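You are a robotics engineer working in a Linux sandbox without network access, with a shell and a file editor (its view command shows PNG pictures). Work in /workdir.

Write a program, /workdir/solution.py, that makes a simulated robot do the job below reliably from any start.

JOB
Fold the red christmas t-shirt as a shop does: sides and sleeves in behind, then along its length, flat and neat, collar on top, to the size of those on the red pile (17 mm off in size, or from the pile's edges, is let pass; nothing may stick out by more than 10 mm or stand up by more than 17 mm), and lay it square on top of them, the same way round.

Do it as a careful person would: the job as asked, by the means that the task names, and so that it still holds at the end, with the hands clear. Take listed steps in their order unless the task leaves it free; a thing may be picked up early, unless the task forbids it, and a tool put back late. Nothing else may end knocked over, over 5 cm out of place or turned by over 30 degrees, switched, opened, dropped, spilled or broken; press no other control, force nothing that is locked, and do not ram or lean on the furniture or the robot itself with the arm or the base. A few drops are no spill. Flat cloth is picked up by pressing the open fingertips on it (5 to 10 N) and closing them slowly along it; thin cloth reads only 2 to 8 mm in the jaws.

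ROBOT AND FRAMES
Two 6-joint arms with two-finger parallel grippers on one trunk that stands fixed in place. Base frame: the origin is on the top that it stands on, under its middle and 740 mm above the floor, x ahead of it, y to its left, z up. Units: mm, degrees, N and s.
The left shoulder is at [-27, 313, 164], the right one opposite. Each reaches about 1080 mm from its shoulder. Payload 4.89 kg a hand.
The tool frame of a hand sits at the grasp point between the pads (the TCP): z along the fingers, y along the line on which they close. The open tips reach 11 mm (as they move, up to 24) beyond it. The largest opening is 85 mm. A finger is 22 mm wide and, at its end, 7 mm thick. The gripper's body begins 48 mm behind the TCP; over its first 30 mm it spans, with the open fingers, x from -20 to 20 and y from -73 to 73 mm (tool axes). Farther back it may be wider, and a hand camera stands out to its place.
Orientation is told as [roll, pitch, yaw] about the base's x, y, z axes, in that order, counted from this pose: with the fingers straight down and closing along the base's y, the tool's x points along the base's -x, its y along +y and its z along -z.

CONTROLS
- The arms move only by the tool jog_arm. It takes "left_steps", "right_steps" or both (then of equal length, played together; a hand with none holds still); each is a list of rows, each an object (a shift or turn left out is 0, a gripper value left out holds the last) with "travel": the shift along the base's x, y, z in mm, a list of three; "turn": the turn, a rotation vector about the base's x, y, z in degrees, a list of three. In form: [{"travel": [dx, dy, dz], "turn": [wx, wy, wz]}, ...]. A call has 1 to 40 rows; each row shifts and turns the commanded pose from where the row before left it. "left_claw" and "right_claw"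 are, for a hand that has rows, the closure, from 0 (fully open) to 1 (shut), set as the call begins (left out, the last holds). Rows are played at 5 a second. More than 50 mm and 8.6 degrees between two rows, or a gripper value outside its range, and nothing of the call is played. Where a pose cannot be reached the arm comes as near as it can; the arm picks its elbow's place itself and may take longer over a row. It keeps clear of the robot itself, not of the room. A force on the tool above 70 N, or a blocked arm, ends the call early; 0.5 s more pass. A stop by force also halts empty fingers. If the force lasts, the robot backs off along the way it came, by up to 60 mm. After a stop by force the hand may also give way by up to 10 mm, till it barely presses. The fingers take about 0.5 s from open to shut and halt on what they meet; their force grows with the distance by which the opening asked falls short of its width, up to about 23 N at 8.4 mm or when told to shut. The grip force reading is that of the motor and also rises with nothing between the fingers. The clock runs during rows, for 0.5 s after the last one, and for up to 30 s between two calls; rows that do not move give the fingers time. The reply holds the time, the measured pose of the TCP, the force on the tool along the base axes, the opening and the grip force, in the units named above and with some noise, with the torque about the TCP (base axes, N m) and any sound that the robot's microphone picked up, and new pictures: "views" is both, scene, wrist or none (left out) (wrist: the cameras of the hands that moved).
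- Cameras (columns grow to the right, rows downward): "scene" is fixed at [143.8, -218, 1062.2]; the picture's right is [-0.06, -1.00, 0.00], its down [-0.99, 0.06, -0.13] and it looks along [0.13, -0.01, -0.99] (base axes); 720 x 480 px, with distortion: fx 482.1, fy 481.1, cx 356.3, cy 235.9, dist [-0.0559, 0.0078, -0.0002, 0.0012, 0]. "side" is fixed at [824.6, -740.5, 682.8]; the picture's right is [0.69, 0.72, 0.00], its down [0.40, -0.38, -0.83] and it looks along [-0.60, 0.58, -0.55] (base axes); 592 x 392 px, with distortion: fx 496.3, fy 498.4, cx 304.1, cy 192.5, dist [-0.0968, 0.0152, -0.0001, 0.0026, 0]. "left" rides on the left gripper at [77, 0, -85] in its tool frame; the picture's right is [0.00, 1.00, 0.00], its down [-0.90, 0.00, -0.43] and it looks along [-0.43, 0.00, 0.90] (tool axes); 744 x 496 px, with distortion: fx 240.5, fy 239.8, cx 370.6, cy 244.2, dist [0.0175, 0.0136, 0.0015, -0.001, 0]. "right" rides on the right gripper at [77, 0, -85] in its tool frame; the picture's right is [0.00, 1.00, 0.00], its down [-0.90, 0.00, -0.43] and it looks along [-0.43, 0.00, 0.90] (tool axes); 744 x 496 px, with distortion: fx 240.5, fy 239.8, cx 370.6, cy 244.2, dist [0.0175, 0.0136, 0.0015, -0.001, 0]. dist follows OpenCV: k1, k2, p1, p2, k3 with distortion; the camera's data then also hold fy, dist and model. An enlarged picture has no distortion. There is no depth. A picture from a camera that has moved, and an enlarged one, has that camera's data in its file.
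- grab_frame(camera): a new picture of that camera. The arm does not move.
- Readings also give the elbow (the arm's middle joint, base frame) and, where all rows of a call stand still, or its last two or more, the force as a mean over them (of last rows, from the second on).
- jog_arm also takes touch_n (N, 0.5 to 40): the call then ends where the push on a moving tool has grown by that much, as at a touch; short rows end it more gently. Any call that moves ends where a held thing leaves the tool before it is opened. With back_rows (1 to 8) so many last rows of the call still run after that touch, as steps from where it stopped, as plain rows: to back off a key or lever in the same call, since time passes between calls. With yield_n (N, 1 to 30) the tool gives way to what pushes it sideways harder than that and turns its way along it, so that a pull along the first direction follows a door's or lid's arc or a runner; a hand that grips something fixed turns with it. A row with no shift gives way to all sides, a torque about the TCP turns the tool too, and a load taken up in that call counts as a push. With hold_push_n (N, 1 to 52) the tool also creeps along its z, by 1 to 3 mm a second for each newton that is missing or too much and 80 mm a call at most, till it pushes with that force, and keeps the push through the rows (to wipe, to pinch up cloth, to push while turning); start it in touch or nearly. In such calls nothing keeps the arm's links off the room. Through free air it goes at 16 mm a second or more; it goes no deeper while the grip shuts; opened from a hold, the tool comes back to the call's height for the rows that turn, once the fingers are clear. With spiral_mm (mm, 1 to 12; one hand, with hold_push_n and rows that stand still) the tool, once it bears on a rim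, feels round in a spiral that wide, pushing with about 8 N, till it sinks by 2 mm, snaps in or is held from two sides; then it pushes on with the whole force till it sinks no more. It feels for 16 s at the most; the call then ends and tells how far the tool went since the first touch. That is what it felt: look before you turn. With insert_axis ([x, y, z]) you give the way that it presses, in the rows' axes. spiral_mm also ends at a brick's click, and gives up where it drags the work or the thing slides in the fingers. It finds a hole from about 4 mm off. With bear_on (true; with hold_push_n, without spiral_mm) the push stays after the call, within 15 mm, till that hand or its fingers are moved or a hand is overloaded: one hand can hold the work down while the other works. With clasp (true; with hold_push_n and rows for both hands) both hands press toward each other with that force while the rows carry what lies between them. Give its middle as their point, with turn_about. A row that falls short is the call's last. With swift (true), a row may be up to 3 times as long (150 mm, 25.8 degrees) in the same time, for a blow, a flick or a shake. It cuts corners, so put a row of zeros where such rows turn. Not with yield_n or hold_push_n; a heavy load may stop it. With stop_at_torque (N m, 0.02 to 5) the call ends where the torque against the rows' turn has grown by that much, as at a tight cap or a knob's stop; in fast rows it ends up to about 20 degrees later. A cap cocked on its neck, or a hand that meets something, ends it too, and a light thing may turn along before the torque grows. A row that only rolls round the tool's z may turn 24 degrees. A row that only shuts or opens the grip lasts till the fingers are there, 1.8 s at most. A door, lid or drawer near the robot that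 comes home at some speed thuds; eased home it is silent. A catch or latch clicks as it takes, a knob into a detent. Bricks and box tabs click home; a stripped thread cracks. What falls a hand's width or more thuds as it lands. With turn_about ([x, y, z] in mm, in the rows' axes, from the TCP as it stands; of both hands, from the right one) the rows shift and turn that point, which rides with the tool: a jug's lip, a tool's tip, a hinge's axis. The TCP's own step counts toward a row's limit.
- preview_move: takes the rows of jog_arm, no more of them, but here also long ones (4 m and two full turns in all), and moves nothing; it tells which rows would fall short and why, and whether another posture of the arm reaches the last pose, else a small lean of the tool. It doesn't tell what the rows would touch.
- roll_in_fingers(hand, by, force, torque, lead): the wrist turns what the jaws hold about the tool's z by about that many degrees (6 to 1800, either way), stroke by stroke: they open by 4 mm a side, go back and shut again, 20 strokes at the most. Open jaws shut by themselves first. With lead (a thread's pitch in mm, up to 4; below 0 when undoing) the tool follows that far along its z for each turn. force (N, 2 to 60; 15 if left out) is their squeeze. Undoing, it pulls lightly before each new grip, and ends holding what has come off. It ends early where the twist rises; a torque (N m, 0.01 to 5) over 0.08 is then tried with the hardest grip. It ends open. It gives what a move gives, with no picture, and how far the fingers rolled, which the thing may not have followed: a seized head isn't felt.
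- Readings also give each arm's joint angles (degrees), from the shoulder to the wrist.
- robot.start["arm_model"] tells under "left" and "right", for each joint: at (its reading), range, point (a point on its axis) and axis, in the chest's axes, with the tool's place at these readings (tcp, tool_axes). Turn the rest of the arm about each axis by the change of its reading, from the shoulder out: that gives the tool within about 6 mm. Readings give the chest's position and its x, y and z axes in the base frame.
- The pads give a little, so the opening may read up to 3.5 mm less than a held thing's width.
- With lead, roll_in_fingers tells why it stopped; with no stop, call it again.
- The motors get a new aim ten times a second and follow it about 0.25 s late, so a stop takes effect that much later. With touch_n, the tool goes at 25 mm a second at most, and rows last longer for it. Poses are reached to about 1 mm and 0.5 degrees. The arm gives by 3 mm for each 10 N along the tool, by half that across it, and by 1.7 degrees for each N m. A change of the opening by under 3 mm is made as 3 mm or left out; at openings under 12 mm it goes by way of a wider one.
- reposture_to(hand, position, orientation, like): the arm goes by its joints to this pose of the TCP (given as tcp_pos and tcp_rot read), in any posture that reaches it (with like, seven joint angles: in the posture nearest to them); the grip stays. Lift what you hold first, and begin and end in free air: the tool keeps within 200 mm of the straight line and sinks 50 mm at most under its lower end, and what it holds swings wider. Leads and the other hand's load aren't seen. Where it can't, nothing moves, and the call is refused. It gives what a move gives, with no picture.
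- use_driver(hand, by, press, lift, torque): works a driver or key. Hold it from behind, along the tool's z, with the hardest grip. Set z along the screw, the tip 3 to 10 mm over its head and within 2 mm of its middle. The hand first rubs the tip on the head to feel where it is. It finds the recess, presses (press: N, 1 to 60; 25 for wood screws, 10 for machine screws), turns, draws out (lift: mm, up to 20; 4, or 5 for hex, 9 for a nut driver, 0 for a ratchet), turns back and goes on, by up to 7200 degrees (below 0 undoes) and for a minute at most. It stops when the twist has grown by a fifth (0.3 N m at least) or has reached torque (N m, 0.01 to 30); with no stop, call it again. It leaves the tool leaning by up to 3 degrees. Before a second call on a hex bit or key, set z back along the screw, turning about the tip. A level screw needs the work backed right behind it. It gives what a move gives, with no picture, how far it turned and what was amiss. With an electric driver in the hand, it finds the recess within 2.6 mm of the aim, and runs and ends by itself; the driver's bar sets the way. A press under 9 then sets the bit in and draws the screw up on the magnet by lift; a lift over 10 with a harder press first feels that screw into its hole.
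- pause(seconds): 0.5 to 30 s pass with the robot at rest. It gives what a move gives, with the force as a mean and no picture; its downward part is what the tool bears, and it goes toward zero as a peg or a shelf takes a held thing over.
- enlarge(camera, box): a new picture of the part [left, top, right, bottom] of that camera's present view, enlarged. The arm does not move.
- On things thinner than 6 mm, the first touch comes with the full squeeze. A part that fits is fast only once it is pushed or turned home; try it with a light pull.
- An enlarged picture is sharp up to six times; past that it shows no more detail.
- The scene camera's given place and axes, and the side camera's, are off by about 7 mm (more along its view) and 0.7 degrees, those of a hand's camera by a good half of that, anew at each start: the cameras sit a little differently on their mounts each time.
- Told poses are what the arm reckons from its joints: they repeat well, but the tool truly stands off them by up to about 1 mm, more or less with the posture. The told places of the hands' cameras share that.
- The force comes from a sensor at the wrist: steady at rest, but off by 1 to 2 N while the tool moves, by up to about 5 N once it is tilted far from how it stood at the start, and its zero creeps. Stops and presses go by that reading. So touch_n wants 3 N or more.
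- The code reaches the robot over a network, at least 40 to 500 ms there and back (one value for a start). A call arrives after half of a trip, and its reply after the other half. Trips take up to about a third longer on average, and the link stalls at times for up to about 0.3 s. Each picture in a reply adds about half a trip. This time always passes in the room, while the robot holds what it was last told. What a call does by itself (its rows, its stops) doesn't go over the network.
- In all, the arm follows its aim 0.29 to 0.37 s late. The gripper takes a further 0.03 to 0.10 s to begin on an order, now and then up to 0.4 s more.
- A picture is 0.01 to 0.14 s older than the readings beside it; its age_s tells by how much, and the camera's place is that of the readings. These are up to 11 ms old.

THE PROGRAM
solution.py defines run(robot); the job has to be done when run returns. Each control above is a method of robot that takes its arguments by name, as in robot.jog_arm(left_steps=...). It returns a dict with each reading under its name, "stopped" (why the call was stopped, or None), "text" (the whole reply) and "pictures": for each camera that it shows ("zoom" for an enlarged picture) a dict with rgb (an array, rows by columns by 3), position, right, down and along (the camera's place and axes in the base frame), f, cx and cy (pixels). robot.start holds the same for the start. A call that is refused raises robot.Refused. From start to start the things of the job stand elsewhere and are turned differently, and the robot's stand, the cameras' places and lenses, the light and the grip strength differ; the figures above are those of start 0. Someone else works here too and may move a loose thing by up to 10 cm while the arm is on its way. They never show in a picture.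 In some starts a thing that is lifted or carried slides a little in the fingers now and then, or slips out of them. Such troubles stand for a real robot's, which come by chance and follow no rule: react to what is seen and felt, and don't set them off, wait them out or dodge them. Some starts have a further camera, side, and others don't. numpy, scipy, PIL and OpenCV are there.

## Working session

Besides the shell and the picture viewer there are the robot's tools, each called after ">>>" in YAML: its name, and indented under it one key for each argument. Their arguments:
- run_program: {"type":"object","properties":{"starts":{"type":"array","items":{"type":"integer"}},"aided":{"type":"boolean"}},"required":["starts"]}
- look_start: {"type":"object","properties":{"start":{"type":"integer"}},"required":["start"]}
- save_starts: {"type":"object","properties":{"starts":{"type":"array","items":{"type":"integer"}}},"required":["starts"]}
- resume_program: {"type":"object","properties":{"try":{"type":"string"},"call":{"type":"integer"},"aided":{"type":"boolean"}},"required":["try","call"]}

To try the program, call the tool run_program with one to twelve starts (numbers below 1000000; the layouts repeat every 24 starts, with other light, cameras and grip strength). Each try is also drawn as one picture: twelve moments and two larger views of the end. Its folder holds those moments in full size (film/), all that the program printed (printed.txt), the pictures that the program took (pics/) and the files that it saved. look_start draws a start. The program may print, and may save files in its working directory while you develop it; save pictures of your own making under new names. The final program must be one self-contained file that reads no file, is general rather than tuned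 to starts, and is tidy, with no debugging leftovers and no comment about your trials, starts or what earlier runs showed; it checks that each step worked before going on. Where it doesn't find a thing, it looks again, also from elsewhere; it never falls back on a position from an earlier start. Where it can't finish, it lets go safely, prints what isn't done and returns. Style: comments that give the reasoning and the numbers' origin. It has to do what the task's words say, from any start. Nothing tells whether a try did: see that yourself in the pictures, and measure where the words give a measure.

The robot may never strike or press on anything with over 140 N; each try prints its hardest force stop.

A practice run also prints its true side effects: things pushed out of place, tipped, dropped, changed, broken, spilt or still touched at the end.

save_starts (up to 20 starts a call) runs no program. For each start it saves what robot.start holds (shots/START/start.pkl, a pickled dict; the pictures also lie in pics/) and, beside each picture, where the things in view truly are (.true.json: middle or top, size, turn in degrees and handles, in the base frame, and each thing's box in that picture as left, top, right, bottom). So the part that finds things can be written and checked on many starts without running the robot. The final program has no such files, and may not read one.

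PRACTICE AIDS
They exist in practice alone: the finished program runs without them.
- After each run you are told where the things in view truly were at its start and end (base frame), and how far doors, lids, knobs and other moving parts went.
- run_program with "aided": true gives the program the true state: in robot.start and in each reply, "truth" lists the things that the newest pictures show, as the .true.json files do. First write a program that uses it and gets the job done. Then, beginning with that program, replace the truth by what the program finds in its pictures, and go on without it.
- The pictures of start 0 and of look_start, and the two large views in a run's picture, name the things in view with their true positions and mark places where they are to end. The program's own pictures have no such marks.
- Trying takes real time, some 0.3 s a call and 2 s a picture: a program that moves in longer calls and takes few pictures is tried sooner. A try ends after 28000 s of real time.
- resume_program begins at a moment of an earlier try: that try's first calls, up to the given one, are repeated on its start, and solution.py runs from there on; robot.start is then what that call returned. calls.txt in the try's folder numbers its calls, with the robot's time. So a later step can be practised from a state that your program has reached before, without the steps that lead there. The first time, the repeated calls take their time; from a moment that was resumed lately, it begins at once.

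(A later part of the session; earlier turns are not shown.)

```bash
cd /workdir; wc -l src/*; cat src/a_head.py src/b_arm.py
```

```text
    58 src/a_head.py
   213 src/b_arm.py
   338 src/c_move.py
   322 src/d_see.py
    65 src/dev.py
   212 src/e_table.py
   296 src/f_spread.py
   300 src/g_fold.py
   288 src/g_stack.py
    54 src/h_job.py
     1 src/par.py
     7 src/z_dev.py
  2154 total
import contextlib
import itertools
from collections import namedtuple

import cv2
import numpy as np
from scipy import ndimage, optimize, spatial, stats
from scipy.spatial.transform import Rotation

HANDS = ("left", "right")
UP = np.array([0.0, 0.0, 1.0])


class Trouble(Exception):
    """A step did not work; the caller looks again and decides anew."""


class Missed(Trouble):
    """The fingers caught no cloth and have left it as it lay."""


class Unseen(Trouble):
    """The shirt is nowhere on the table."""


class Snagged(Trouble):
    """The shirt hangs from a fingertip of an open hand."""

    def __init__(self, hand):
        super().__init__("the shirt is caught on a finger of the %s hand" % HANDS[hand])
        self.hand = hand


def unit(v):
    v = np.asarray(v, float)
    return v / (np.linalg.norm(v, axis=-1, keepdims=True) + 1e-9)


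def heading(degrees):
    return np.stack([np.cos(np.radians(degrees)), np.sin(np.radians(degrees))], -1)


def angle(v):
    return np.degrees(np.arctan2(v[..., 1], v[..., 0]))


def wrap(degrees):
    return (degrees + 180) % 360 - 180


def across(v):
    """v turned a quarter turn anticlockwise."""
    return np.stack([-v[..., 1], v[..., 0]], -1)


def length(v):
    return np.linalg.norm(v, axis=-1)


# ---------------------------------------------------------------------------
# The arms' shape. A hand's pose is six numbers: the place of the shut
# fingertips, the yaw, and the lean (degrees towards x and y) of the wrist.
# ---------------------------------------------------------------------------

TIP = 24.0                      # shut fingertips beyond the TCP (data sheet)
BASES = np.array([[60.0, 420.0, 0.0], [60.0, -420.0, 0.0]])
# Link lengths as robot.start["arm_model"] gives them.
SHOULDER_Z, UPPER_ARM, FOREARM, WRIST_OFFSET, WRIST_LINK, TOOL_LINK = 164, 425, 392.2, 133.3, 100, 242


def tool_axes(pose):
    yaw, lean = np.radians(pose[..., 3]), np.radians(pose[..., 4:6])
    tilt = length(lean)[..., None] + 1e-9
    k = np.concatenate([across(lean), 0 * tilt], -1) / tilt

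    def tilted(x, y):
        v = np.stack([x, y, 0 * x], -1)
        along = (k * v).sum(-1, keepdims=True)
        return v * np.cos(tilt) + np.cross(k, v) * np.sin(tilt) + k * along * (1 - np.cos(tilt))

    x, y = tilted(-np.cos(yaw), -np.sin(yaw)), tilted(-np.sin(yaw), np.cos(yaw))
    return x, y, np.cross(x, y)


def tcp_frame(pose):
    """The TCP's place, and its turn counted from the fingers-down pose."""
    x, y, z = tool_axes(pose)
    return pose[..., :3] - TIP * z, Rotation.from_matrix(np.stack([-x, y, -z], -1))


# Each link is a row of balls: (name, radius, count). The radii are those at
# which preview_move begins to report that the arm would meet the robot.
LINKS = [("shoulder", 90, 2), ("upper", 70, 8), ("elbow", 55, 3), ("forearm", 48, 9),
         ("wrist1", 44, 4), ("wrist2", 44, 3), ("wrist3", 44, 3), ("body", 38, 2),
         ("knuckles", 15, 5), ("finger", 11, 3), ("finger", 11, 3), ("camera", 15, 2),
         ("load", 0, 3)]
BALL_LINK = np.array([name for name, _, n in LINKS for _ in range(n)])
BALL_RADIUS = np.array([float(r) for _, r, n in LINKS for _ in range(n)])
# The robot's fixed parts: both bases, and the foot, bracket and pole between them.
STAND = [((60, 420, 20), (60, 420, 175), 100, 3), ((60, -420, 20), (60, -420, 175), 100, 3),
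         ((0, 0, 10), (0, 0, 50), 55, 2), ((-80, 0, 78), (25, 0, 78), 28, 4),
         ((-8, 0, 80), (-200, 0, 790), 38, 18)]
STAND_BALLS = np.concatenate([np.linspace(a, b, n) for a, b, _, n in STAND])
STAND_RADIUS = np.array([float(r) for _, _, r, n in STAND for _ in range(n)])


def arm_shape(hand, pose, gap):
    """The arm's balls, and how far (about mm) its joints are from their ends."""
    x, y, z = tool_axes(pose)
    side = (-1, 1)[hand]
    tcp = pose[..., :3] - TIP * z
    wrist3 = tcp - TOOL_LINK * z
    out = (wrist3 - BASES[hand])[..., :2]
    swing = angle(out) - side * np.degrees(np.arcsin(np.minimum(WRIST_OFFSET / length(out), 1)))
    ahead = np.concatenate([heading(swing), 0 * swing[..., None]], -1)
    inward = side * np.cross(UP, ahead)
    link = unit(side * np.cross(z, inward))
    wrist2 = wrist3 - WRIST_LINK * link
    shoulder = BASES[hand] + SHOULDER_Z * UP + 0 * tcp
    far, high = ((wrist2 - shoulder) * ahead).sum(-1), (wrist2 - shoulder)[..., 2]
    reach = np.hypot(far, high)
    rise = np.arctan2(high, far) + np.arccos(np.clip(
        (UPPER_ARM ** 2 + reach ** 2 - FOREARM ** 2) / (2 * UPPER_ARM * reach), -1, 1))
    elbow = shoulder + UPPER_ARM * (np.cos(rise)[..., None] * ahead + np.sin(rise)[..., None] * UP)
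    wrist1 = wrist2 - WRIST_OFFSET * inward
    roll = np.degrees(np.arctan2(-(y * link).sum(-1), -(x * link).sum(-1)))
    roll = pose[..., 3] - swing + wrap(roll - pose[..., 3] + swing)
    knuckle, finger, end = (42 + 18 * gap / 85) * y, (gap / 2 + 6) * y, (12 - 12 * gap / 85) * z
    ends = [(shoulder + 70 * inward, shoulder + 142 * inward),
            (shoulder + 138 * inward, elbow + 138 * inward),
            (elbow + 150 * inward, elbow + 7 * inward), (elbow + 7 * inward, wrist1 + 7 * inward),
            (wrist1 - 10 * inward, wrist2), (wrist2 - 20 * link, wrist3 - 30 * link),
            (wrist3 - 15 * z, tcp - 165 * z), (tcp - 130 * z, tcp - 95 * z),
            (tcp - 63 * z - knuckle, tcp - 63 * z + knuckle),
            (tcp - 35 * z + finger, tcp + end + finger), (tcp - 35 * z - finger, tcp + end - finger),
            (tcp + 80 * x - 92 * z, tcp + 50 * x - 110 * z), (pose[..., :3] - 40 * UP, pose[..., :3] - 140 * UP)]
    balls = np.concatenate([np.linspace(a, b, n, axis=-2) for (a, b), (_, _, n) in zip(ends, LINKS)], -2)
    # A nearly straight elbow is slow, the last joint ends at 175 degrees and the
    # first at 170, and under a level hand the wrist may flip into another posture.
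    slack = np.stack([810 - reach, reach - 130, 2 * (172 - np.abs(roll)), 2 * (165 - np.abs(swing)),
                      2 * (84 - length(pose[..., 4:6]))], -1)
    return balls, slack


def least_distances(loaded):
    """For each ball of the arms, how near each ball of the robot may come.
    The load is the folded shirt that hangs under a hand."""
    n = len(BALL_RADIUS)
    least = np.tile(BALL_RADIUS, 2)[:, None] + np.r_[BALL_RADIUS, BALL_RADIUS, STAND_RADIUS]
    root, load = np.isin(BALL_LINK, ("shoulder", "upper")), BALL_LINK == "load"
    arm = root | np.isin(BALL_LINK, ("elbow", "forearm"))
    hand = ~arm & ~load & (BALL_LINK != "wrist1")
    tested = np.zeros(least.shape, bool)
    tested[:n, n:2 * n] = np.outer(~load, ~load) | loaded * (np.outer(load, root) | np.outer(root, load))
    for k in (0, n):
        tested[k:k + n, k:k + n] = np.outer(hand | loaded * load, root)
        tested[k:k + n, 2 * n:] = (~root & ~load)[:, None]
    # Two arms that move together lag unequally; the long links sweep widest.
    least[:n, n:2 * n] += 10 + 25 * np.logical_or.outer(*[arm & ~root] * 2)
    least[np.tile(load, 2)] -= 12   # cloth needs none of the margin that the robot keeps
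    return np.where(tested, least, -1e3)


LEAST = least_distances(False), least_distances(True)
MAY_TOUCH = np.tile(np.isin(BALL_LINK, ("finger", "load")), 2)


def crowding(poses, gaps, walls, loaded, margin):
    """For pairs of poses [n, 2, 6]: a penalty for links that come nearer than
    the margin to anything, its slope by each pose, and each pair's least room."""
    nudged = poses[None] + 0.1 * np.r_[np.zeros((1, 6)), np.eye(6)][:, None, None]
    shapes = [arm_shape(h, nudged[:, :, h], gaps[h]) for h in (0, 1)]
    balls = np.concatenate([s[0][0] for s in shapes], 1)
    count, n = balls.shape[:2]
    others = np.concatenate([balls, np.broadcast_to(STAND_BALLS, (count,) + STAND_BALLS.shape)], 1)
    square = ((balls ** 2).sum(-1)[:, :, None] + (others ** 2).sum(-1)[:, None]
              - 2 * balls @ others.transpose(0, 2, 1))
    s, i, j = np.nonzero(square < np.maximum(LEAST[loaded] + margin, 0) ** 2 - 1e-3)
    apart = balls[s, i] - others[s, j]
    depth = LEAST[loaded][i, j] + margin - length(apart)
    push = np.zeros(others.shape)
    np.add.at(push, (s, i), -2 * depth[:, None] * unit(apart))
    np.add.at(push, (s, j), 2 * depth[:, None] * unit(apart))
    push, penalty, worst = push[:, :n], (depth ** 2).sum(), np.zeros(count)
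    np.maximum.at(worst, s, depth)
    radius = np.tile(BALL_RADIUS, 2)
    for normal, offset in walls + [(-UP, 0.0)]:
        depth = np.maximum(balls @ normal + radius + margin - offset, 0)
        if normal[2]:
            depth[:, MAY_TOUCH] = 0
        push += 2 * depth[..., None] * normal
        penalty, worst = penalty + (depth ** 2).sum(), np.maximum(worst, depth.max(1))
    slope = np.zeros(poses.shape)
    for h, (moved, slack) in enumerate(shapes):
        depth = np.maximum(margin - slack[0], 0)
        penalty, worst = penalty + (depth ** 2).sum(), np.maximum(worst, depth.max(1))
        slope[:, h] = 10 * (np.einsum("ksbx,sbx->sk", moved[1:] - moved[0], push[:, h * n // 2:(h + 1) * n // 2])
                            - np.einsum("ksb,sb->sk", slack[1:] - slack[0], 2 * depth))
    return penalty, slope, margin - worst


# How far a waypoint may give to make room, at the same cost each: mm in x, y,
# z, then degrees of yaw, of lean across and of lean along the closing line.
PINCHING = (0, 0, 0, 5, 12, 3)
TIPPING = (0, 0, 0, 10, 12, 3)
SLIDING = (0, 0, 0, 40, 15, 8)
HOLDING = (0, 0, 0, 5, 15, 15)
ALOFT = (0, 0, 0, 12, 30, 30)
VIEWING = (25, 25, 15, 15, 5, 5)
PASSING = (100, 100, 30, 60, 30, 30)
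IDLE = (150, 150, 80, 90, 30, 30)


def at(place, z, yaw, lean=(0, 0), give=HOLDING):
    """A waypoint: a pose, followed by how far it may give."""
    return np.r_[place[0], place[1], z, yaw, lean, give].astype(float)


def closing(direction):
    """The yaw at which the jaws close along a direction."""
    return angle(direction) + 90


def make_room(way, gaps, walls, loaded=False, margin=14.0, leaning="out"):
    """Bend waypoints [n, 2, 12] as little as needed for the whole way to be
    free. Gives the poses, the cost of the bending and the least room."""
    wish, count = way[..., :6], len(way)
    basis = np.einsum("nhk,kl->nhkl", way[..., 6:], np.eye(6))
    basis[..., 4, 4:] = way[..., 10:11] * heading(wish[..., 3])
    basis[..., 5, 4:] = way[..., 11:12] * heading(wish[..., 3] + 90)
    step = np.diff(wish, axis=0)
    travel = length(step[..., :3]) + 2 * length(step[..., 3:])
    along = np.concatenate([[0]] + [k + np.arange(1, m + 1) / m for k, m in
                                    enumerate(np.ceil(travel.max(1) / 70 + 0.1))])
    blend = np.maximum(1 - np.abs(along[:, None] - np.arange(count)), 0)
    # A change of 10 degrees in 100 mm costs as much as one unit of give.
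    stiff = np.r_[0, 0, 0, 0.3, 1, 1] / (travel[..., None] + 10)

    def bent(x):
        return np.einsum("nhk,nhkl->nhl", x.reshape(count, 2, 6), basis)

    def cost(x):
        bend = bent(x)
        penalty, slope, _ = crowding(np.einsum("sn,nhk->shk", blend, wish + bend), gaps, walls, loaded, margin)
        slope = np.einsum("sn,shk->nhk", blend, slope) / 4
        change = np.diff(bend, axis=0)
        slope[1:] += 2 * stiff * change
        slope[:-1] -= 2 * stiff * change
        return (x @ x + penalty / 4 + (stiff * change ** 2).sum(),
                2 * x + np.einsum("nhl,nhkl->nhk", slope, basis).ravel())

    # Close to its own base an arm has to lean, and the search stays near the lean that it
    # starts from: straight out; across to the other arm, which swings the shoulder away
    # from a load; or round behind the base, which leaves the front to the other arm.
    out = wish[..., :2] - BASES[:, :2]
    lean = (unit(out + (100, 0) - (leaning != "out") * BASES[:, :2])
            * np.maximum(300 + 50 * loaded - length(out), 0)[..., None] / 5)
    if leaning == "behind":
        close = np.clip((230 - length(out)) / 100, 0, 1)[..., None]
        lean += close * (np.sign(BASES[:, :2]) * (-22, -12) - lean) + close[:, ::-1] * (45, 0)
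    first = np.zeros(wish.shape)
    first[..., 4:] = np.einsum("nhkl,nhl->nhk", basis[..., 4:, 4:], lean) / np.maximum(way[..., 10:], 15) ** 2
    first = first.ravel() if loaded else min(first.ravel(), 0 * first.ravel(), key=lambda x: cost(x)[0])
    best = optimize.minimize(cost, first, jac=True, method="L-BFGS-B",
                             options={"maxiter": 90, "ftol": 1e-4})
    poses = wish + bent(best.x)
    room = crowding(np.einsum("sn,nhk->shk", blend, poses), gaps, walls, loaded, margin)[2]
    if not way[0, :, 6:].any():     # from a tight place, any way that is no tighter will do
        room = room - min(room[0] - 1, 0)
    return poses, best.fun, room.min()
```

```bash
cd /workdir; cat src/e_table.py src/h_job.py src/par.py src/dev.py src/z_dev.py
```

```text
# ---------------------------------------------------------------------------
# The table
# ---------------------------------------------------------------------------

PRINT_DEPTH = 6.6               # a folded shirt's print lies this far below the height at which it bears a finger


class Table:
    """The table's far end, the pile and the shirt, as the hand cameras show them."""

    def __init__(self, arms):
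        self.arms, self.mounts = arms, np.zeros((2, 6))
        self.fence(520.0)           # room for a first look; the far side may be a wall
        views = [self.look(np.array([260.0, 110 * s]), 380, hand, 90 * s) for hand, s in ((0, 1), (1, -1))]
        self.find_end(views)
        self.top = 40.0             # a first guess at the pile's height
        self.search_pile(views)
        self.calibrate()
        self.measure_pile()

    def fence(self, wall):
        # A wall behind the robot is out of the cameras' sight; it can be no
        # nearer than the pole of the scene camera, which leans back to x = -205.
        self.wall = wall
        self.arms.walls = [(np.array([1.0, 0, 0]), wall - 8), (np.array([-1.0, 0, 0]), 205.0)]

    def look(self, place, z, hand=None, yaw=0.0):
        """A picture of a place, with the fingertips at height z. A lean of 15
        degrees and this lead put the place in the middle of what the fingers
        leave free."""
        arms = self.arms
        if hand is None:
            hand = 1 - arms.holding[0] if arms.holding else int(place[1] < 0)
        tips = np.minimum(place + heading(yaw) * (63 + 0.14 * z), (self.wall - 130, np.inf))
        goals = {hand: at(tips, z, yaw, 15 * heading(yaw), VIEWING)}
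        if 1 - hand not in arms.holding:
            goals[1 - hand] = parked(1 - hand, np.clip(arms.poses[1 - hand, 3], -100, 100))
        arms.gaps[hand] = OPEN
        arms.play(arms.way_to({h: [goal] for h, goal in goals.items()}), rest=1)
        arms.read_back()
        return self.view(hand)

    def view(self, hand):
        """A picture from where that hand is now; with no hand, the scene camera's."""
        arms, camera = self.arms, "scene" if hand is None else HANDS[hand]
        picture = arms.robot.grab_frame(camera=camera)["pictures"][camera]
        balls = np.concatenate([arm_shape(h, arms.poses[h], arms.gaps[h])[0] for h in (0, 1)] + [STAND_BALLS])
        # The radii hold a safety margin of about a fifth that hides nothing.
        return View(picture, np.zeros(6) if hand is None else self.mounts[hand], balls, 0.8 * np.r_[BALL_RADIUS, BALL_RADIUS, STAND_RADIUS])

    def snagged(self, hand):
        """Whether cloth shows at the fingertips of a hand that is high above the bare table."""
        view, pose = self.view(hand), self.arms.poses[hand]
        line = pose[:3] + np.outer(np.linspace(-60, 60, 25), tool_axes(pose)[1])
        columns, rows = (np.round(v).astype(int) for v in view.pixels(line[:, :2], line[:, 2:]))
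        red = redness(cv2.GaussianBlur(np.float32(view.picture["rgb"]), (0, 0), 2))[rows, columns] > RED
        if red.any(): log("snag", hand, int(red.sum()))  # DEV
        return red.sum() > 2

    def find_end(self, views):
        """The table ends where the colour steps most along x: at the dark foot
        of a wall, or at an edge beyond which the bluish floor shows."""
        part = (MAP[:, 0, 0] > 330)[:, None], np.abs(MAP[0, :, 1]) < 330
        part = np.ix_(np.flatnonzero(part[0]), np.flatnonzero(part[1])[::6])
        places, steps = MAP[part], []
        for view in views:
            rgb = view.map(0)[part]
            bare = view.shows(places.reshape(-1, 2), 0).reshape(places.shape[:2])
            bare = ndimage.binary_erosion(bare & (redness(rgb) < RED) & (rgb.min(-1) > 40), np.ones((9, 1)))
            step = ndimage.gaussian_filter1d(np.log(rgb + 5), 2, axis=0, order=1)
            steps.append(np.ma.masked_array(step, np.dstack([~bare] * 3)))
        steps = np.ma.concatenate(steps, 1)
        profile = np.ma.median(steps, axis=1).filled(0) * (steps.count(1) > 10)
        k = np.argmax(length(profile))
        red, _, blue = profile[max(k - 10, 0):k + 10].sum(0)
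        self.end = places[k, 0, 0]
        # Blue gains about 18 % on red over an edge, and nothing on a wall.
        self.fence(2000.0 if blue - red > 0.08 else self.end - 8)
        # Up to here a hand can pinch: on the table, and with room for its knuckles.
        self.reach = min(self.end - 20, self.wall - 70)
        log("end", self.end, float(blue - red))  # DEV

    def search_pile(self, views):
        """Find the pile in these pictures, or else in pictures from elsewhere."""
        places = [np.array([x, y]) for x in (180.0, 380.0) for y in (250.0, -250.0)]
        while True:
            found = [f for f in (find_pile(view, self.top) for view in views) if f and f[0] > 0.55]
            if found:
                _, self.tree, self.pile = max(found, key=lambda f: f[0])
                return
            if not places:
                raise Trouble("the pile is not to be seen")
            views = [self.look(places.pop(0), 380)]

    def calibrate(self):
        """Both cameras look at the pile's tree from several sides. That gives
        the errors of their mounts, and the pile's height."""
        # Near the robot, the tree is hidden from some sides by an arm's shoulder.
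        sights, inwards = [], -np.sign(self.tree[1])
        stations = ((90, 320, 0, 80), (0, 220, -60, 180), (0, 220, -60, -20), (-90, 320, 0, 80),
                    (0, 300, -120, 80), (45, 260, -40, 120), (-45, 260, -40, 120), (0, 380, -100, 0))
        for hand in (0, 1):
            count = len(sights)
            for yaw, z, ahead, aside in stations:
                place = np.array([max(self.tree[0], 220) + ahead, self.tree[1] + inwards * aside])
                with contextlib.suppress(Trouble):
                    view = self.look(place, z, hand, yaw * (1, -1)[hand])
                    sights += [(hand, view.picture, np.array(view.pixels(tree, self.top)))
                               for tree in view.trees(self.top) if length(tree - self.tree) < 30
                               and view.shows(tree + 32 * heading(np.arange(0.0, 360, 45)), self.top).all()]
                if len(sights) >= count + 4:
                    break

        def misfit(x, top, doubt):
            # The mounts err by about 4 mm and 0.4 degrees; a tree is found to 0.5 px.
            mounts = x[3:].reshape(2, 6)
            errors = [(View(picture, mounts[hand]).pixels(x[:2], x[2]) - pixel) / 0.5 for hand, picture, pixel in sights]
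            return np.concatenate(errors + [(x[:3] - (*self.tree, top)) / (30, 30, doubt),
                                            (mounts / [3, 3, 3, 0.3, 0.3, 0.3]).ravel()])

        def solve(top, doubt):
            best = optimize.least_squares(misfit, np.r_[self.tree, top, np.zeros(12)], loss="soft_l1", f_scale=2, args=(top, doubt)).x
            self.tree, self.top, self.mounts = best[:2], best[2], best[3:].reshape(2, 6)
            log("calib", len(sights), best, misfit(best, top, doubt)[:2 * len(sights)] / 2)  # DEV

        # Pictures at one tilt can't tell a higher pile from a lower camera; a touch can.
        solve(self.top, 10)
        with contextlib.suppress(Trouble):
            solve(self.touch_pile() - PRINT_DEPTH, 0.3)

    def touch_pile(self):
        """The height at which the fingertips bear on the pile's middle."""
        arms = self.arms
        choice = arms.choose([[at(self.pile.origin, self.top - 6, closing(self.pile.right), give=SLIDING)]], 22)
        (hand,) = choice.hands
        arms.press(choice, 28, 4.5)
        arms.read_back()
        height = arms.poses[hand, 2] - lowest(arms.poses[hand], choice.gap)
        log("touch", float(height), float(self.top), arms.reading(hand, "wrist_force"), arms.poses[hand])  # DEV
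        arms.shift({hand: (0, 0, 50)})
        # The pictures err by about 4 mm; a touch three times as far off has met something else.
        if abs(height - PRINT_DEPTH - self.top) > 12:
            raise Trouble("the pile is not felt where it is seen")
        return height

    def measure_pile(self):
        """The pile's top, from straight above, where its sides don't show."""
        for _ in range(3):
            view = self.look(self.pile.origin + (10, 0), 300)
            found = find_pile(view, self.top)
            if not found or found[0] < 0.55:
                self.search_pile([])
                continue
            moved = length(found[2].origin - self.pile.origin)
            _, self.tree, self.pile = found
            patch = outlines(view.red(self.top) & filled(self.pile.corners(14)), 0)[0]
            if moved < 40 and view.shows(patch, self.top).mean() > 0.9:
                self.pile = Box(patch, self.pile.axis)
                # The tree is on the top shirt's middle line; a lower one may show beside it.
                aside = self.pile.local(self.tree)[0]
                self.pile.origin, self.pile.size[0] = self.pile(aside, 0), self.pile.size[0] - abs(aside)
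                break
        self.arms.pile = self.pile
        # The shirt is folded on the other side of the table, beyond `border`.
        self.side = -np.sign(self.pile.origin[1])
        self.border = (self.side * self.pile.corners()[:, 1]).max()
        log("pile", self.pile.origin, float(angle(self.pile.axis)) - 90, self.pile.size, self.top, self.tree, self.pile.local(self.tree))  # DEV
        snap("pile", view, self.top, self.pile.origin, 160, [self.pile.corners()])  # DEV

    def place(self, x, out):
        """The place at x, `out` mm to the working side."""
        return np.array([x, self.side * out], float)

    def can_pinch(self, places):
        """Whether open fingers (22 mm either way) stay on the table and off the pile."""
        return np.all((self.pile.distance(places) > 32) & (places[..., 0] < self.end - 14))

    def resting_place(self):
        """Where the shirt is put down after trouble."""
        return self.place(min(320, self.end - 130), self.border + 230)

    def sight(self, view, z=CLOTH_Z, near=None):
        """The largest red patch beside the pile, or the one at a place; or None."""
        corners = self.pile.corners(8)
        corners = np.r_[view.onto(corners, self.top, z), view.onto(self.pile.corners(14), 0, z)]
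        pile = filled(cv2.convexHull(np.float32(corners))[:, 0])
        red = view.red(z)
        loops = outlines(red & ~pile, 3000)
        if not loops:
            return None
        outline = loops[0] if near is None else max(loops, key=lambda loop: depth_in(loop, near))
        beside = outline + 7 * outward(outline)
        column, row = np.clip(cells(beside), 0, np.array(red.shape[::-1]) - 1).T
        seen = view.shows(beside, z) & ~pile[row, column] & (outline[:, 0] < self.end - 3)
        return Sight(view, red, outline, seen)

    def shirt(self, place, z=380, edge_z=CLOTH_Z):
        """Look at the shirt; again if it is elsewhere or partly out of sight."""
        z0 = z  # DEV
        elsewhere = [self.place(x, out) for x, out in ((280, 250), (280, -50), (280, -330), (80, 200))]
        for _ in range(6):
            sight = self.sight(self.look(place, z), edge_z)
            if sight is None:
                if not elsewhere:
                    break
                place, z = elsewhere.pop(0), 380
            elif sight.seen.all() or length(sight.middle - place) < 70:
                sight.name, sight.z = "half" if z0 == 340 else {3: "shirt", 6: "strip", 14: "packet"}[edge_z], edge_z  # DEV
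                return sight
            else:
                place = sight.middle
        raise Unseen("the shirt is not to be seen")
# ---------------------------------------------------------------------------
# The job
# ---------------------------------------------------------------------------

# A try takes about 400 s. A shirt that lies on the pile is not folded anew after
# the first of these times (s), and nothing new is begun after the second.
SETTLE_AFTER, GIVE_UP_AFTER = 1700, 2400


def attempt(table, spreader, place, chest):
    """Spread, fold and stack the shirt once. Gives how it then lies on the pile."""
    folder = Folder(table, spreader.spread(place, chest))
    stacker = Stacker(table, *persist(folder.fold_length, folder.fold_sides()))
    table.measure_pile()
    persist(stacker.lay)
    return square_up(table)


def work(arms):
    """Try till the shirt lies well. Gives what is still amiss then, or None."""
    table, chest, amiss = None, None, "nothing could be begun"
    for _ in range(12):
        try:
            if table is None:
                table = Table(arms)
                save_table(table)  # DEV
                spreader, place = Spreader(table), table.place(260, 110)
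            seen = attempt(table, spreader, place, chest)
            if seen.flaw() < arms.leeway():
                return None
            amiss = "the shirt does not lie square on the pile"
            if arms.time() > SETTLE_AFTER and seen.tree is not None:
                break
            chest = table.pile(0, 50) if seen.tree is None else table.pile(*seen.tree + (0, 105))
        # A picture that shows something unforeseen may upset the arithmetic too;
        # the answer is the same: let go, look again and start over.
        except Exception as why:
            amiss, chest = str(why), None
            log("TROUBLE", why, traceback.extract_tb(why.__traceback__)[1:][-4:])  # DEV
            if not isinstance(why, Trouble): log('EXC', traceback.format_exc()[-900:])  # DEV
            place = table.resting_place() if table else np.array([300.0, 0.0])
            arms.set_down(place)
        if arms.time() > GIVE_UP_AFTER:
            break
        print("Starting over:", amiss)
    return amiss


def run(robot):
    arms = Arms(robot)
    amiss = work(arms)
    with contextlib.suppress(Trouble):
        arms.park((0, 1))
    print("Not done: %s." % amiss if amiss else "The shirt lies folded and square on the pile.")
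P=dict(tmax=820)
import os, time, traceback, pickle
START=int(os.getcwd().split('start')[-1]) if 'start' in os.getcwd() else 0
LAY=START%24; VAR=START//24
def log(*a):
    f1=lambda x:np.round(np.asarray(x,float),2 if np.abs(x).max()<2 else 0 if np.size(x)>3 and np.abs(x).max()>50 else 1).tolist() if isinstance(x,(np.ndarray,float,np.floating)) and np.size(x) else [f'{q.name}:{q.lineno}' for q in x] if isinstance(x,list) and x and hasattr(x[0],'lineno') else tuple(f1(y) for y in x) if isinstance(x,tuple) else x
    with open('log.txt','a') as f: print(*[str(f1(x)).replace('.0,',',').replace('.0]',']') for x in a],file=f)
def trace_reply(s):
    l=s.reply; I=lambda v:str([int(round(x)) for x in v]).replace(' ','')
    names=[f.name for f in traceback.extract_stack()[-7:-1] if f.name not in ('play','move','jog','run','job','shift')]
    log('  ','/'.join(names[-2:]),l['time_s'],*[f"| {I(s.poses[k])} F{I(l[h+'_wrist_force'])} {l[h+'_finger_gap']}/{l[h+'_grip_force']:.0f}" for k,h in enumerate(HANDS)])
    ex=[x for x in l['text'].split('\n') if not x.startswith(('left_','right_','chest','time_s','left joints','right joints','stops so','picture')) and 'as much as was asked' not in x]
    if ex and ex!=['']: log('    !',str(ex)[:260])
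    if l['time_s']>P['tmax']: raise Done
    global TRUTH
    for t in l.get('truth') or []:
        if 'own_corners' in t and 'christmas' in t['name']: TRUTH=t; log('    T',t.get('own_corners'),t.get('neck'),t.get('lies_open'),t.get('top_z'))
TRUTH={}; COUNT=[0]
def snap(name,view,z,c,half,lines=(),dots=()):
    s=half/200; g=np.stack(np.meshgrid(c[0]+half-s*np.arange(400),c[1]+half-s*np.arange(400),indexing='ij'),-1)
    im=cv2.remap(view.picture['rgb'],*(np.float32(v) for v in view.pixels(g,z)),cv2.INTER_CUBIC)[:,:,::-1].copy()
    px=lambda p:np.round((np.array(c)+half-p)/s)[...,::-1].astype(np.int32)
    for l in lines: cv2.polylines(im,[px(l)],True,(255,255,0))
    for p,col in dots: cv2.circle(im,tuple(map(int,px(p))),0,col,-1)
    for k,p in enumerate(TRUTH.get('own_corners',[]) if name=='shirt' else []): cv2.circle(im,tuple(map(int,px(np.array(p[:2])))),4,(0,255,255) if k<2 else (255,255,0),-1)
    cv2.putText(im,f"top {TRUTH.get('top_z')}",(300,392),0,.5,(0,255,255),1)
    COUNT[0]+=1; cv2.imwrite(f's{COUNT[0]:02d}_{name}.png',im); log('snap',COUNT[0],name,'top',TRUTH.get('top_z'))
def snap_sight(s):
    o=s.outline; half=max(170,np.ptp(o,axis=0).max()/2+45)
    dots=[(p,(0,255,0) if e<9 else (255,0,0)) for p,e in zip(s.frame(*PATTERN.T),s.off)] if s.frame else []
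    snap(s.name,s.view,s.z,(o.min(0)+o.max(0))/2,half,dots=dots+[(p,(0,255,255)) for p in o[~s.seen]])
def side_zoom(A,name,c,half):
    p=SIDE or A.robot.start['pictures'].get('side')
    if p is None: return
    X=np.array([*c,20])[:3]-p['position']; z=X@p['along']
    u=p['cx']+p['f']*(X@p['right'])/z; v=p['cy']+p['f']*(X@p['down'])/z; d=half*p['f']/z; H,W=392,592
    try:
        q=A.robot.enlarge(camera='side',box=[int(max(0,u-d)),int(max(0,v-d*.8)),int(min(W,u+d)),int(min(H,v+d*.8))])
        COUNT[0]+=1; cv2.imwrite(f's{COUNT[0]:02d}_z{name}.png',q['pictures']['zoom']['rgb'][:,:,::-1])
    except Exception as e: log('zoom',str(e)[:100])
SIDE=None
class Done(BaseException): pass
def save_table(t):
    d={k:v for k,v in t.__dict__.items() if k!='arms'}; d['pile']=(t.pile.corners(),t.pile.axis)
    p=t.arms.robot.start['pictures'].get('side'); d['sidecam']=d.get('sidecam') or (p and {k:v for k,v in p.items() if k!='rgb'})
    pickle.dump(d,open('table.pkl','wb'))
def hand_zoom(A,name):
    side_zoom(A,name,(*A.poses[np.argmax(np.abs(A.poses[:,1])),:2],20),90)
def wrists(A,name,views):
    COUNT[0]+=1; pickle.dump(([v.picture for v in views],A.poses.copy()),open(f'w{COUNT[0]:02d}_{name}.pkl','wb'))
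def save_final(table,view):
    COUNT[0]+=1; pickle.dump((view.picture,view.place,view.axes,table.pile.corners(),table.pile.axis,table.top,table.tree),open(f'w{COUNT[0]:02d}_final.pkl','wb'))
def log_truth(table):
    T=table.arms.robot.grab_frame(camera="scene").get("truth") or []
    s=[t for t in T if 'christmas' in t['name']]; p=sorted([t for t in T if 'folded' in t['name']],key=lambda t:-t['centre'][2])
    if s and p:
        f=Frame(p[0]['centre'][:2],heading(p[0]['yaw']+90.)); c=f.local(np.array(s[0]['corners'],float)[:,:2])
        log("TRUTH corners",c,"thick",s[0]['top_z']-42,"neck",f.local(np.array(s[0]['neck'][:2],float)),"pile err",f.local(table.pile.origin),float(wrap(angle(table.pile.axis)-angle(f.axis))))
def pat_experiment(table,seen):
    w=seen.tree[1]
    for name,pats in (("cornerL",[((-58,-85),44,6)]),("cornerR",[((58,-85),44,6)]),("fold",[((0,-92),85,8)]),("body",[((0,-25),85,8),((0,35),85,8)]),("collar",[((0,w+148),30,7)]),("shoulders",[((-62,w+130),44,6),((62,w+130),44,6)])):
        for place,gap,force in pats: nudge(table,place,force=force,gap=gap)
        log("PAT",name); log_truth(table)
    Inspection(table)
    side_zoom(table.arms, "after", (*table.pile.origin, 50), 150)
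    raise Done
_run=run
def run(robot):
    t0=time.time(); c0=time.process_time()
    try: _run(robot)
    except Done: pass
    except Exception as e: log('EXC',traceback.format_exc()[-900:]); print('EXC',str(e)[:150])
    log('real',time.time()-t0,time.process_time()-c0)
```

```bash
cd /workdir; cat src/g_stack.py
```

```text
# ---------------------------------------------------------------------------
# Stacking
# ---------------------------------------------------------------------------

TOUCHING = (0, 0, 0, 8, 10, 40)
BOTH_HALVES = 5.0               # the packet's halves together read more in the jaws; one alone reads less
TREE_W = -57.0                  # the tree's place on the pile at which the collar is flush with the one below


class Stacker:
    """Lays the folded packet on the pile. It lies face down, its hem's half on
    top; `model` is the outline of the strip that it was folded from."""

    def __init__(self, table, frame, model):
        self.table, self.arms, self.frame, self.model = table, table.arms, frame, model
        self.sight = self.size = self.sides = None

    def measure(self):
        """Find the packet's frame, its size, and the sides of its collar's half."""
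        table, model = self.table, self.model
        self.sight = sight = table.shirt(self.frame(0, 115), 250, 14.0)
        box = Box(sight.outline, self.frame.axis)
        self.frame, self.size = Frame(box(0, -box.size[1] / 2), box.axis), box.size
        over = box.size - table.pile.size
        # The hem's half may lie a little askew and hide the sides of the other.
        top = model[:, 1].max()
        found, share = sight.find(model, model[:, 1] > top - 45, Frame(self.frame(0, box.size[1] - top), box.axis))
        u = self.frame.local(found(*model[np.abs(model[:, 1] - top + 55) < 12].T))[:, 0]
        self.sides = np.array([-edge(sight, self.frame, -1, [box.size[1] - 55])[0], edge(sight, self.frame, 1, [box.size[1] - 55])[0]])
        log("packet", box.size, self.sides, share, np.array([u.min(), u.max()]), *(edge(sight, self.frame, s, np.arange(10, 200, 32)) for s in (-1, 1)))  # DEV
        snap("packet", sight.view, 14.0, box.origin, 160, [], [(p, (0, 255, 0)) for p in found(*model[model[:, 1] > top - 75].T)])  # DEV
        side_zoom(self.arms, "packet", self.frame(0, 115), 150)  # DEV
        if share > 0.5:
            self.sides = np.array([max(self.sides[0], u.min()), min(self.sides[1], u.max())])
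        # The pile's rounded edges make it look 8 mm smaller than it is, and this
        # packet will lose some of its length when it is turned over.
        leeway = 2 * self.arms.leeway()
        if np.any(np.abs(over - (7, 13)) > np.array([9, 23]) + leeway) or np.ptp(self.sides) < box.size[0] - 35 - leeway:
            raise Trouble("the packet is not of the pile's size")

    def lay(self, deeper):
        """Turn the packet over on to the pile, from where both its corners are in easy reach."""
        table, far = self.table, np.sign(self.frame.right[0])
        self.measure()
        beyond = self.frame(self.sides - (-20, 20), self.size[1])[:, 0].max() - min(table.reach + 4, table.wall - 110)
        if beyond > 0:
            goal = Frame(self.frame(-far * (beyond + 10), 0), self.frame.axis)
            self.frame = slide(self.arms, self.frame, goal, -40 * far, np.array([45.0, 175.0]))
            self.measure()
        self.carry(deeper)

    def way(self, inset, deeper, early):
        """The hands' way from the packet to the pile, and their opening. They hold it
        `inset` from its sides, and let it down `early` mm farther back than usual."""
        table, pile, frame = self.table, self.table.pile, self.frame
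        columns = self.sides + (inset, -inset)
        fold, shoulder = ends(frame.local(self.sight.outline), columns)
        # The hem ends where the strip's length runs out; the fold's bend takes 22 mm of it.
        hem = fold + np.ptp(ends(self.model, columns), axis=0) - (shoulder - fold) - 22
        # One finger stands on the table 7 mm off the shoulder, the other 22 mm inside the hem.
        gap = np.clip((shoulder - hem).max() + 7 + 22, 58, 66) + deeper
        held = shoulder + 7 - gap
        log("   holds", fold, shoulder, hem, float(gap))  # DEV
        turn, yaw = wrap(angle(-pile.axis) - angle(frame.axis)), closing(frame.axis)
        top, back = table.top + PRINT_DEPTH + 3, -pile.size[1] / 2
        way = [both(frame(columns, held + gap / 2), 0, yaw, 8 * frame.axis, PINCHING)]
        way += [both(frame(columns, w), z, yaw, give=give) for w, z, give in (
            (held - 30, 75, HOLDING), (held - 75, 150, ALOFT), (held - 120, top + 200, ALOFT))]
        way += [both(spanning((frame(0, 60) + pile(0, back - 25)) / 2, angle(frame.right) + turn / 2, np.ptp(columns)),
                     top + 200, yaw + turn / 2, give=ALOFT)]
        # The packet hangs about 150 mm deep. Its fold is let down behind the pile's edge, and
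        # the hands draw it taut over that edge. A corner that is held farther from the fold goes
        # higher while it hangs and farther once it lies; its jaws take up a fifth of that.
        longer = 0.8 * (held - held.mean())
        # Where the collar goes away from the robot, the outer wrist has to lean more than the
        # inner one. That swings its side of the fold forwards and outwards by some mm.
        cramped = table.side * max(pile.axis[0], 0)
        way += [both(pile(-1.03 * columns - 5 * cramped * min(2 - 2 * lying, 1), back + w + lying * longer + cramped * np.array([-3, 3])),
                     top + z + (1 - lying) * longer, yaw + turn, give=give)
                for w, z, lying, give in ((-18 - early, 195, 0, ALOFT), (-14 - early, 138, 0, TOUCHING),
                                          (26 - early / 2, 120, 0.3, TOUCHING), (85, 80, 0.7, ALOFT), (138, 22, 1, HOLDING))]
        return way, gap

    def plan(self, deeper):
        """A way that the robot's own check passes, and how early it lets the packet down. Beside
        an arm's base there is little room; the hands may have to be nearer together and farther on."""
        # Where the collar goes towards the robot, the wrists may have to lean back.
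        # That swings the packet forwards, so the hands start farther back.
        arms, usual = self.arms, 35 * max(-self.table.pile.axis[0], 0)
        for inset, margin, later in ((19, 14, 0), (19, 14, 12), (30, 14, 12), (19, 26, 12), (30, 26, 24), (30, 40, 24)):
            way, gap = self.way(inset, deeper, usual - later)
            choices = [choice for leaning in ("out", "across", "behind")
                       for choice in arms.choices(way, gap, None, True, margin, leaning)]
            for choice, more in itertools.product(sorted(choices, key=lambda c: c.cost)[:3], (0, 8, 18)):
                if more:
                    choice.way[..., :6] = make_room(choice.way, [gap, gap], arms.walls, False, margin + more)[0]
                with contextlib.suppress(Trouble):
                    if arms.in_reach([*arms.approach(choice), *choice.way[1:, :, :6]]):
                        log("carry", inset, margin, later, more, int(choice.cost), *[f.local(f.origin + choice.way[k, :, 4:6]).round().astype(int).tolist() for k, f in ((0, Frame((0, 0), -self.frame.axis)), (6, self.table.pile), (7, self.table.pile), (8, self.table.pile), (9, self.table.pile))], choice.way[6:8, :, 3].ravel())  # DEV
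                        return choice, usual - later
        raise Trouble("there is no free way to the pile")

    def pick_up(self, choice):
        """Take the packet by its corners at the collar, through both its halves, so that it hangs closed."""
        arms, axis, way = self.arms, self.frame.axis, choice.way[:, :, :6].copy()
        arms.press(choice, 0, 8.5)
        # A torque about the fingertips tells that the outer one has not yet come down on the table.
        for _ in range(2):
            target, high = arms.poses.copy(), [arms.reading(h, "wrist_torque")[:2] @ self.frame.right < -0.05 for h in (0, 1)]
            log("   torque", [np.round(arms.reading(h, "wrist_torque")[:2] @ self.frame.right, 2) for h in (0, 1)])  # DEV
            if not any(high):
                break
            target[high, 4:] += 3 * axis
            arms.play([target])
        arms.sweep(choice.hands, choice.gap, -axis)
        way[0], first = arms.poses, [arms.reading(h, "finger_gap").item() for h in (0, 1)]
        if arms.holds(BOTH_HALVES):
            arms.play(way[1:2], step=25, rest=2)
        log("behind", first, [arms.reading(h, "finger_gap").item() for h in (0, 1)], int(choice.gap))  # DEV
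        if not arms.holds(BOTH_HALVES):
            arms.play([way[0] + (0, 0, 16, 0, 0, 0)], step=25)
            arms.release(60 * axis)
            raise Missed("the fingers caught only one half of the packet")

    def carry(self, deeper):
        """Lay the packet face up on the pile, fold first."""
        arms, pile, (choice, early) = self.arms, self.table.pile, self.plan(deeper)
        way = choice.way.copy()
        way[-1, :, 2] += [lowest(pose, 0) for pose in way[-1]]
        self.pick_up(choice)
        arms.play(way[2:5, :, :6], step=35)
        arms.check_hold(BOTH_HALVES - 1.7)
        # Leaning wrists swing the fold by about 0.7 mm a degree, by less once they lean far.
        # Now that their lean is known, the hands make up for it, as far as there is room behind.
        pinches = heading(way[7, :, 3])
        aside = 0.65 * np.mean((pinches @ pile.right) * (pinches * way[7, :, 4:6]).sum(1))
        swing = np.interp(np.mean(way[7, :, 4:6] @ pile.axis), (-30, 15, 50), (36, 0, -12))
        ahead = np.clip(early - swing, -10, 20)
        log("aside", float(aside), float(ahead))  # DEV
        mended = way[5:].copy()
        mended[..., :2] += (np.outer((1, 1, 1, 0.5, 0), aside * pile.right)
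                            + np.outer((1, 1, 0.5, 0, 0), ahead * pile.axis))[:, None]
        poses = way[5:, :, :6]
        with contextlib.suppress(Trouble):
            poses = arms.plan(dict(enumerate(zip(*mended))))[0]
        arms.play(poses[:1], step=35, rest=2)
        arms.check_hold(BOTH_HALVES - 1.7)
        arms.play(poses[1:], step=25, rest=1)
        side_zoom(arms, "held", (*pile.origin, 50), 150)  # DEV
        # The held edges stand between the jaws; a stroke just above the packet lays them down.
        arms.release(55 * pile.axis, 30, rise=10)


class Inspection:
    """How the shirt lies on the pile, as seen from straight above."""

    def __init__(self, table):
        pile, z = table.pile, table.top + 14
        view = table.look(pile.origin + (10, 0), 300)
        for hand in (0, 1):
            if table.snagged(hand):
                raise Snagged(hand)
        loops = outlines(view.red(z), 3000)
        if not loops:
            raise Trouble("the pile is not to be seen")
        self.outline = pile.local(max(loops, key=lambda loop: depth_in(loop, pile.origin)))
        # How far each place of the outline lies beyond the pile's left, back, right and front edge.
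        self.beyond = np.c_[-self.outline, self.outline] - np.tile(pile.size / 2, 2)
        self.excess = self.beyond.max(0)
        # With one more shirt on it, the pile looks larger by 4 mm or more at some place.
        if self.excess.max() < 1.5:
            raise Trouble("the shirt is not on the pile")
        # Behind a packet that lies too far forward, the pile's own tree may show too.
        trees = [pile.local(tree) for tree in view.trees(table.top + 22) if pile.distance(tree) < 30]
        self.tree = max(trees, key=lambda tree: tree[1], default=None)
        log("inspect", self.excess, np.array(trees), float(self.flaw()), float(self.askew()), np.array(self.bulge()))  # DEV
        snap("final", view, z, pile.origin, 160, [pile.corners(4)])  # DEV
        log_truth(table)  # DEV
        save_final(table, view)  # DEV

    def flaw(self):
        """By how many mm the worst measure is past its limit; below 0 if all is well.
        The pile looks 4 mm smaller all round than it is, and 10 mm may stick out. Red on
        red shows no edge that falls short. But the packet's width is known, the tree
        stands for the collar, and the fold has to show behind the pile."""
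        if self.tree is None:
            return np.inf
        (u, w), back = self.tree - (0, TREE_W), self.excess[1]
        return max(self.excess.max() - 14, abs(u) - 26, -w - 12, -back, -6 - w - back)

    def askew(self):
        """By how much the fold sticks out more on the right than on the left."""
        left, right = (self.beyond[side * self.outline[:, 0] > 45, 1].max(initial=0) for side in (-1, 1))
        return right - left

    def bulge(self):
        """The side (-1 or 1) that sticks out more, the w at which it does, and
        by how much it exceeds the other side there, or else what does no harm."""
        k = 0 if self.excess[0] > self.excess[2] else 2
        w = self.outline[self.beyond[:, k].argmax(), 1]
        return k - 1, w, self.excess[k] - self.beyond[np.abs(self.outline[:, 1] - w) < 50, 2 - k].max(initial=7)


def nudge(table, start, shift=(0, 0), turn=0.0, force=3.0, gap=OPEN):
    """Set the open fingertips lightly on the shirt on the pile, and move them along it."""
    arms, pile = table.arms, table.pile
    log("drag", np.array(start, float), np.array(shift, float), float(turn))  # DEV
    way = [[at(pile(*place), table.top, closing(pile.right) + yaw, give=(0, 0, 0, 10, 20, 3))]
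           for place, yaw in ((start, 0), (np.add(start, shift), turn))]
    with contextlib.suppress(Trouble):
        drag(arms, arms.choose(way, gap), 20, force)


def next_pull(seen, slack, tried):
    """The pull that the shirt on the pile needs most, as nudge takes it; or None if it lies
    within `slack` mm of where it should. `tried` gathers the bulges that were pulled at."""
    if seen.tree is None:
        return None
    w, (_, back, _, front), (side, row, aside) = seen.tree[1] - TREE_W, seen.excess, seen.bulge()
    # The fold rolls along by a third of the upper half's way. It is drawn in as far
    # as the collar has room, but can't be drawn back once it is out of sight.
    ahead = min(-w, 2.5 * back) if w > -12 else -w
    ahead = max(ahead, min(3 * (back - 8), 11 - front, 16 - w))
    # A bulge that a pull has left as it was belongs to the lower half; more pulls would pleat the upper.
    if any(side == s and abs(row - r) < 30 and abs(aside - a) < 1.5 for s, r, a in tried):
        aside = 0
    # Cloth follows only a pull, so it is taken at the end towards which it has to go.
    # It follows once some 9 mm of slack are taken up, and may need several pulls.
    if ahead > 20 or (ahead > slack + 2 and aside <= slack):
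        return (np.clip(1.5 * seen.askew(), -25, 25), seen.tree[1] + 105), (0, min(9 + 1.05 * ahead, 45)), 0
    if aside > slack:
        tried.append((side, row, aside))
        return ((12 * side, np.clip(row, -72, 55)), (-side * min(8 + 1.6 * aside, 28), 0),
                np.clip(0.3 * seen.askew(), -6, 6))
    if front > max(back + 2, slack + 6):
        return seen.tree - (0, 15), (0, -front), 0
    return None


# The puffed fold is patted down across its width, and then the chest: (place, force, opening).
PATS = (((0, -85), 4.5, OPEN), ((0, -82), 7.0, 30), ((-58, -85), 6.0, 44), ((58, -85), 6.0, 44), ((0, -25), 7.0, OPEN))


def square_up(table):
    """Turning the packet over has left its upper half short, the collar curled and
    the fold puffed up. Open fingertips put that right; gives the last Inspection."""
    seen, tried = Inspection(table), []
    for again, (pulls, slack) in enumerate(((7, 4), (3, 5), (3, 5))):
        for count in range(pulls):
            pull = next_pull(seen, slack, tried)
            if pull is None:
                break
            nudge(table, *pull)
            seen = Inspection(table)
        if seen.tree is None or (again and count == 0):
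            break
        nudge(table, (0, seen.tree[1] + 148), (0, 4))       # the collar
        for place, force, gap in PATS:
            nudge(table, place, force=force, gap=gap)
        seen = Inspection(table)
        # More pulls mend a near miss only.
        if not 0 <= seen.flaw() < 8:
            break
    side_zoom(table.arms, "final", (*table.pile.origin, 50), 150)  # DEV
    log("RESULT", float(seen.flaw()))  # DEV
    return seen


def strip_off(table, hand):
    """Free a snagged hand: it trails the shirt over the table, the other hand holds
    that down, and the fingers draw out along their own length."""
    arms, place, away = table.arms, table.resting_place(), unit(BASES[hand, :2] * (0, 1))
    arms.gaps[hand], arms.holding = OPEN, [hand]
    yaw = 90 if arms.poses[hand, 3] > 0 else -90
    arms.park([1 - hand])
    arms.move({hand: [arms.here(hand, (0, 0, 420 - arms.poses[hand, 2]), ALOFT)] + [
        at(place + far * away, z, yaw, lean * away, ALOFT) for far, z, lean in ((-110, 400, 0), (-60, 250, 10), (95, 75, 40))]})
    arms.press(arms.choose([[at(place, 0, closing(across(away)), give=SLIDING)]], 22, [(1 - hand,)]), 12, 30)
    side_zoom(arms, "pin", (*place, 50), 200)  # DEV
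    with contextlib.suppress(Trouble):      # the robot's stop by force limits the pull
        for _ in range(14):
            target = arms.poses.copy()
            target[hand, :3] -= 12 * tool_axes(target[hand])[2]
            arms.play([target], step=6)
    side_zoom(arms, "pulled", (*place, 50), 200)  # DEV
    arms.holding = []
    arms.shift({1 - hand: (0, 0, CLEAR)})
    arms.park((0, 1))
```

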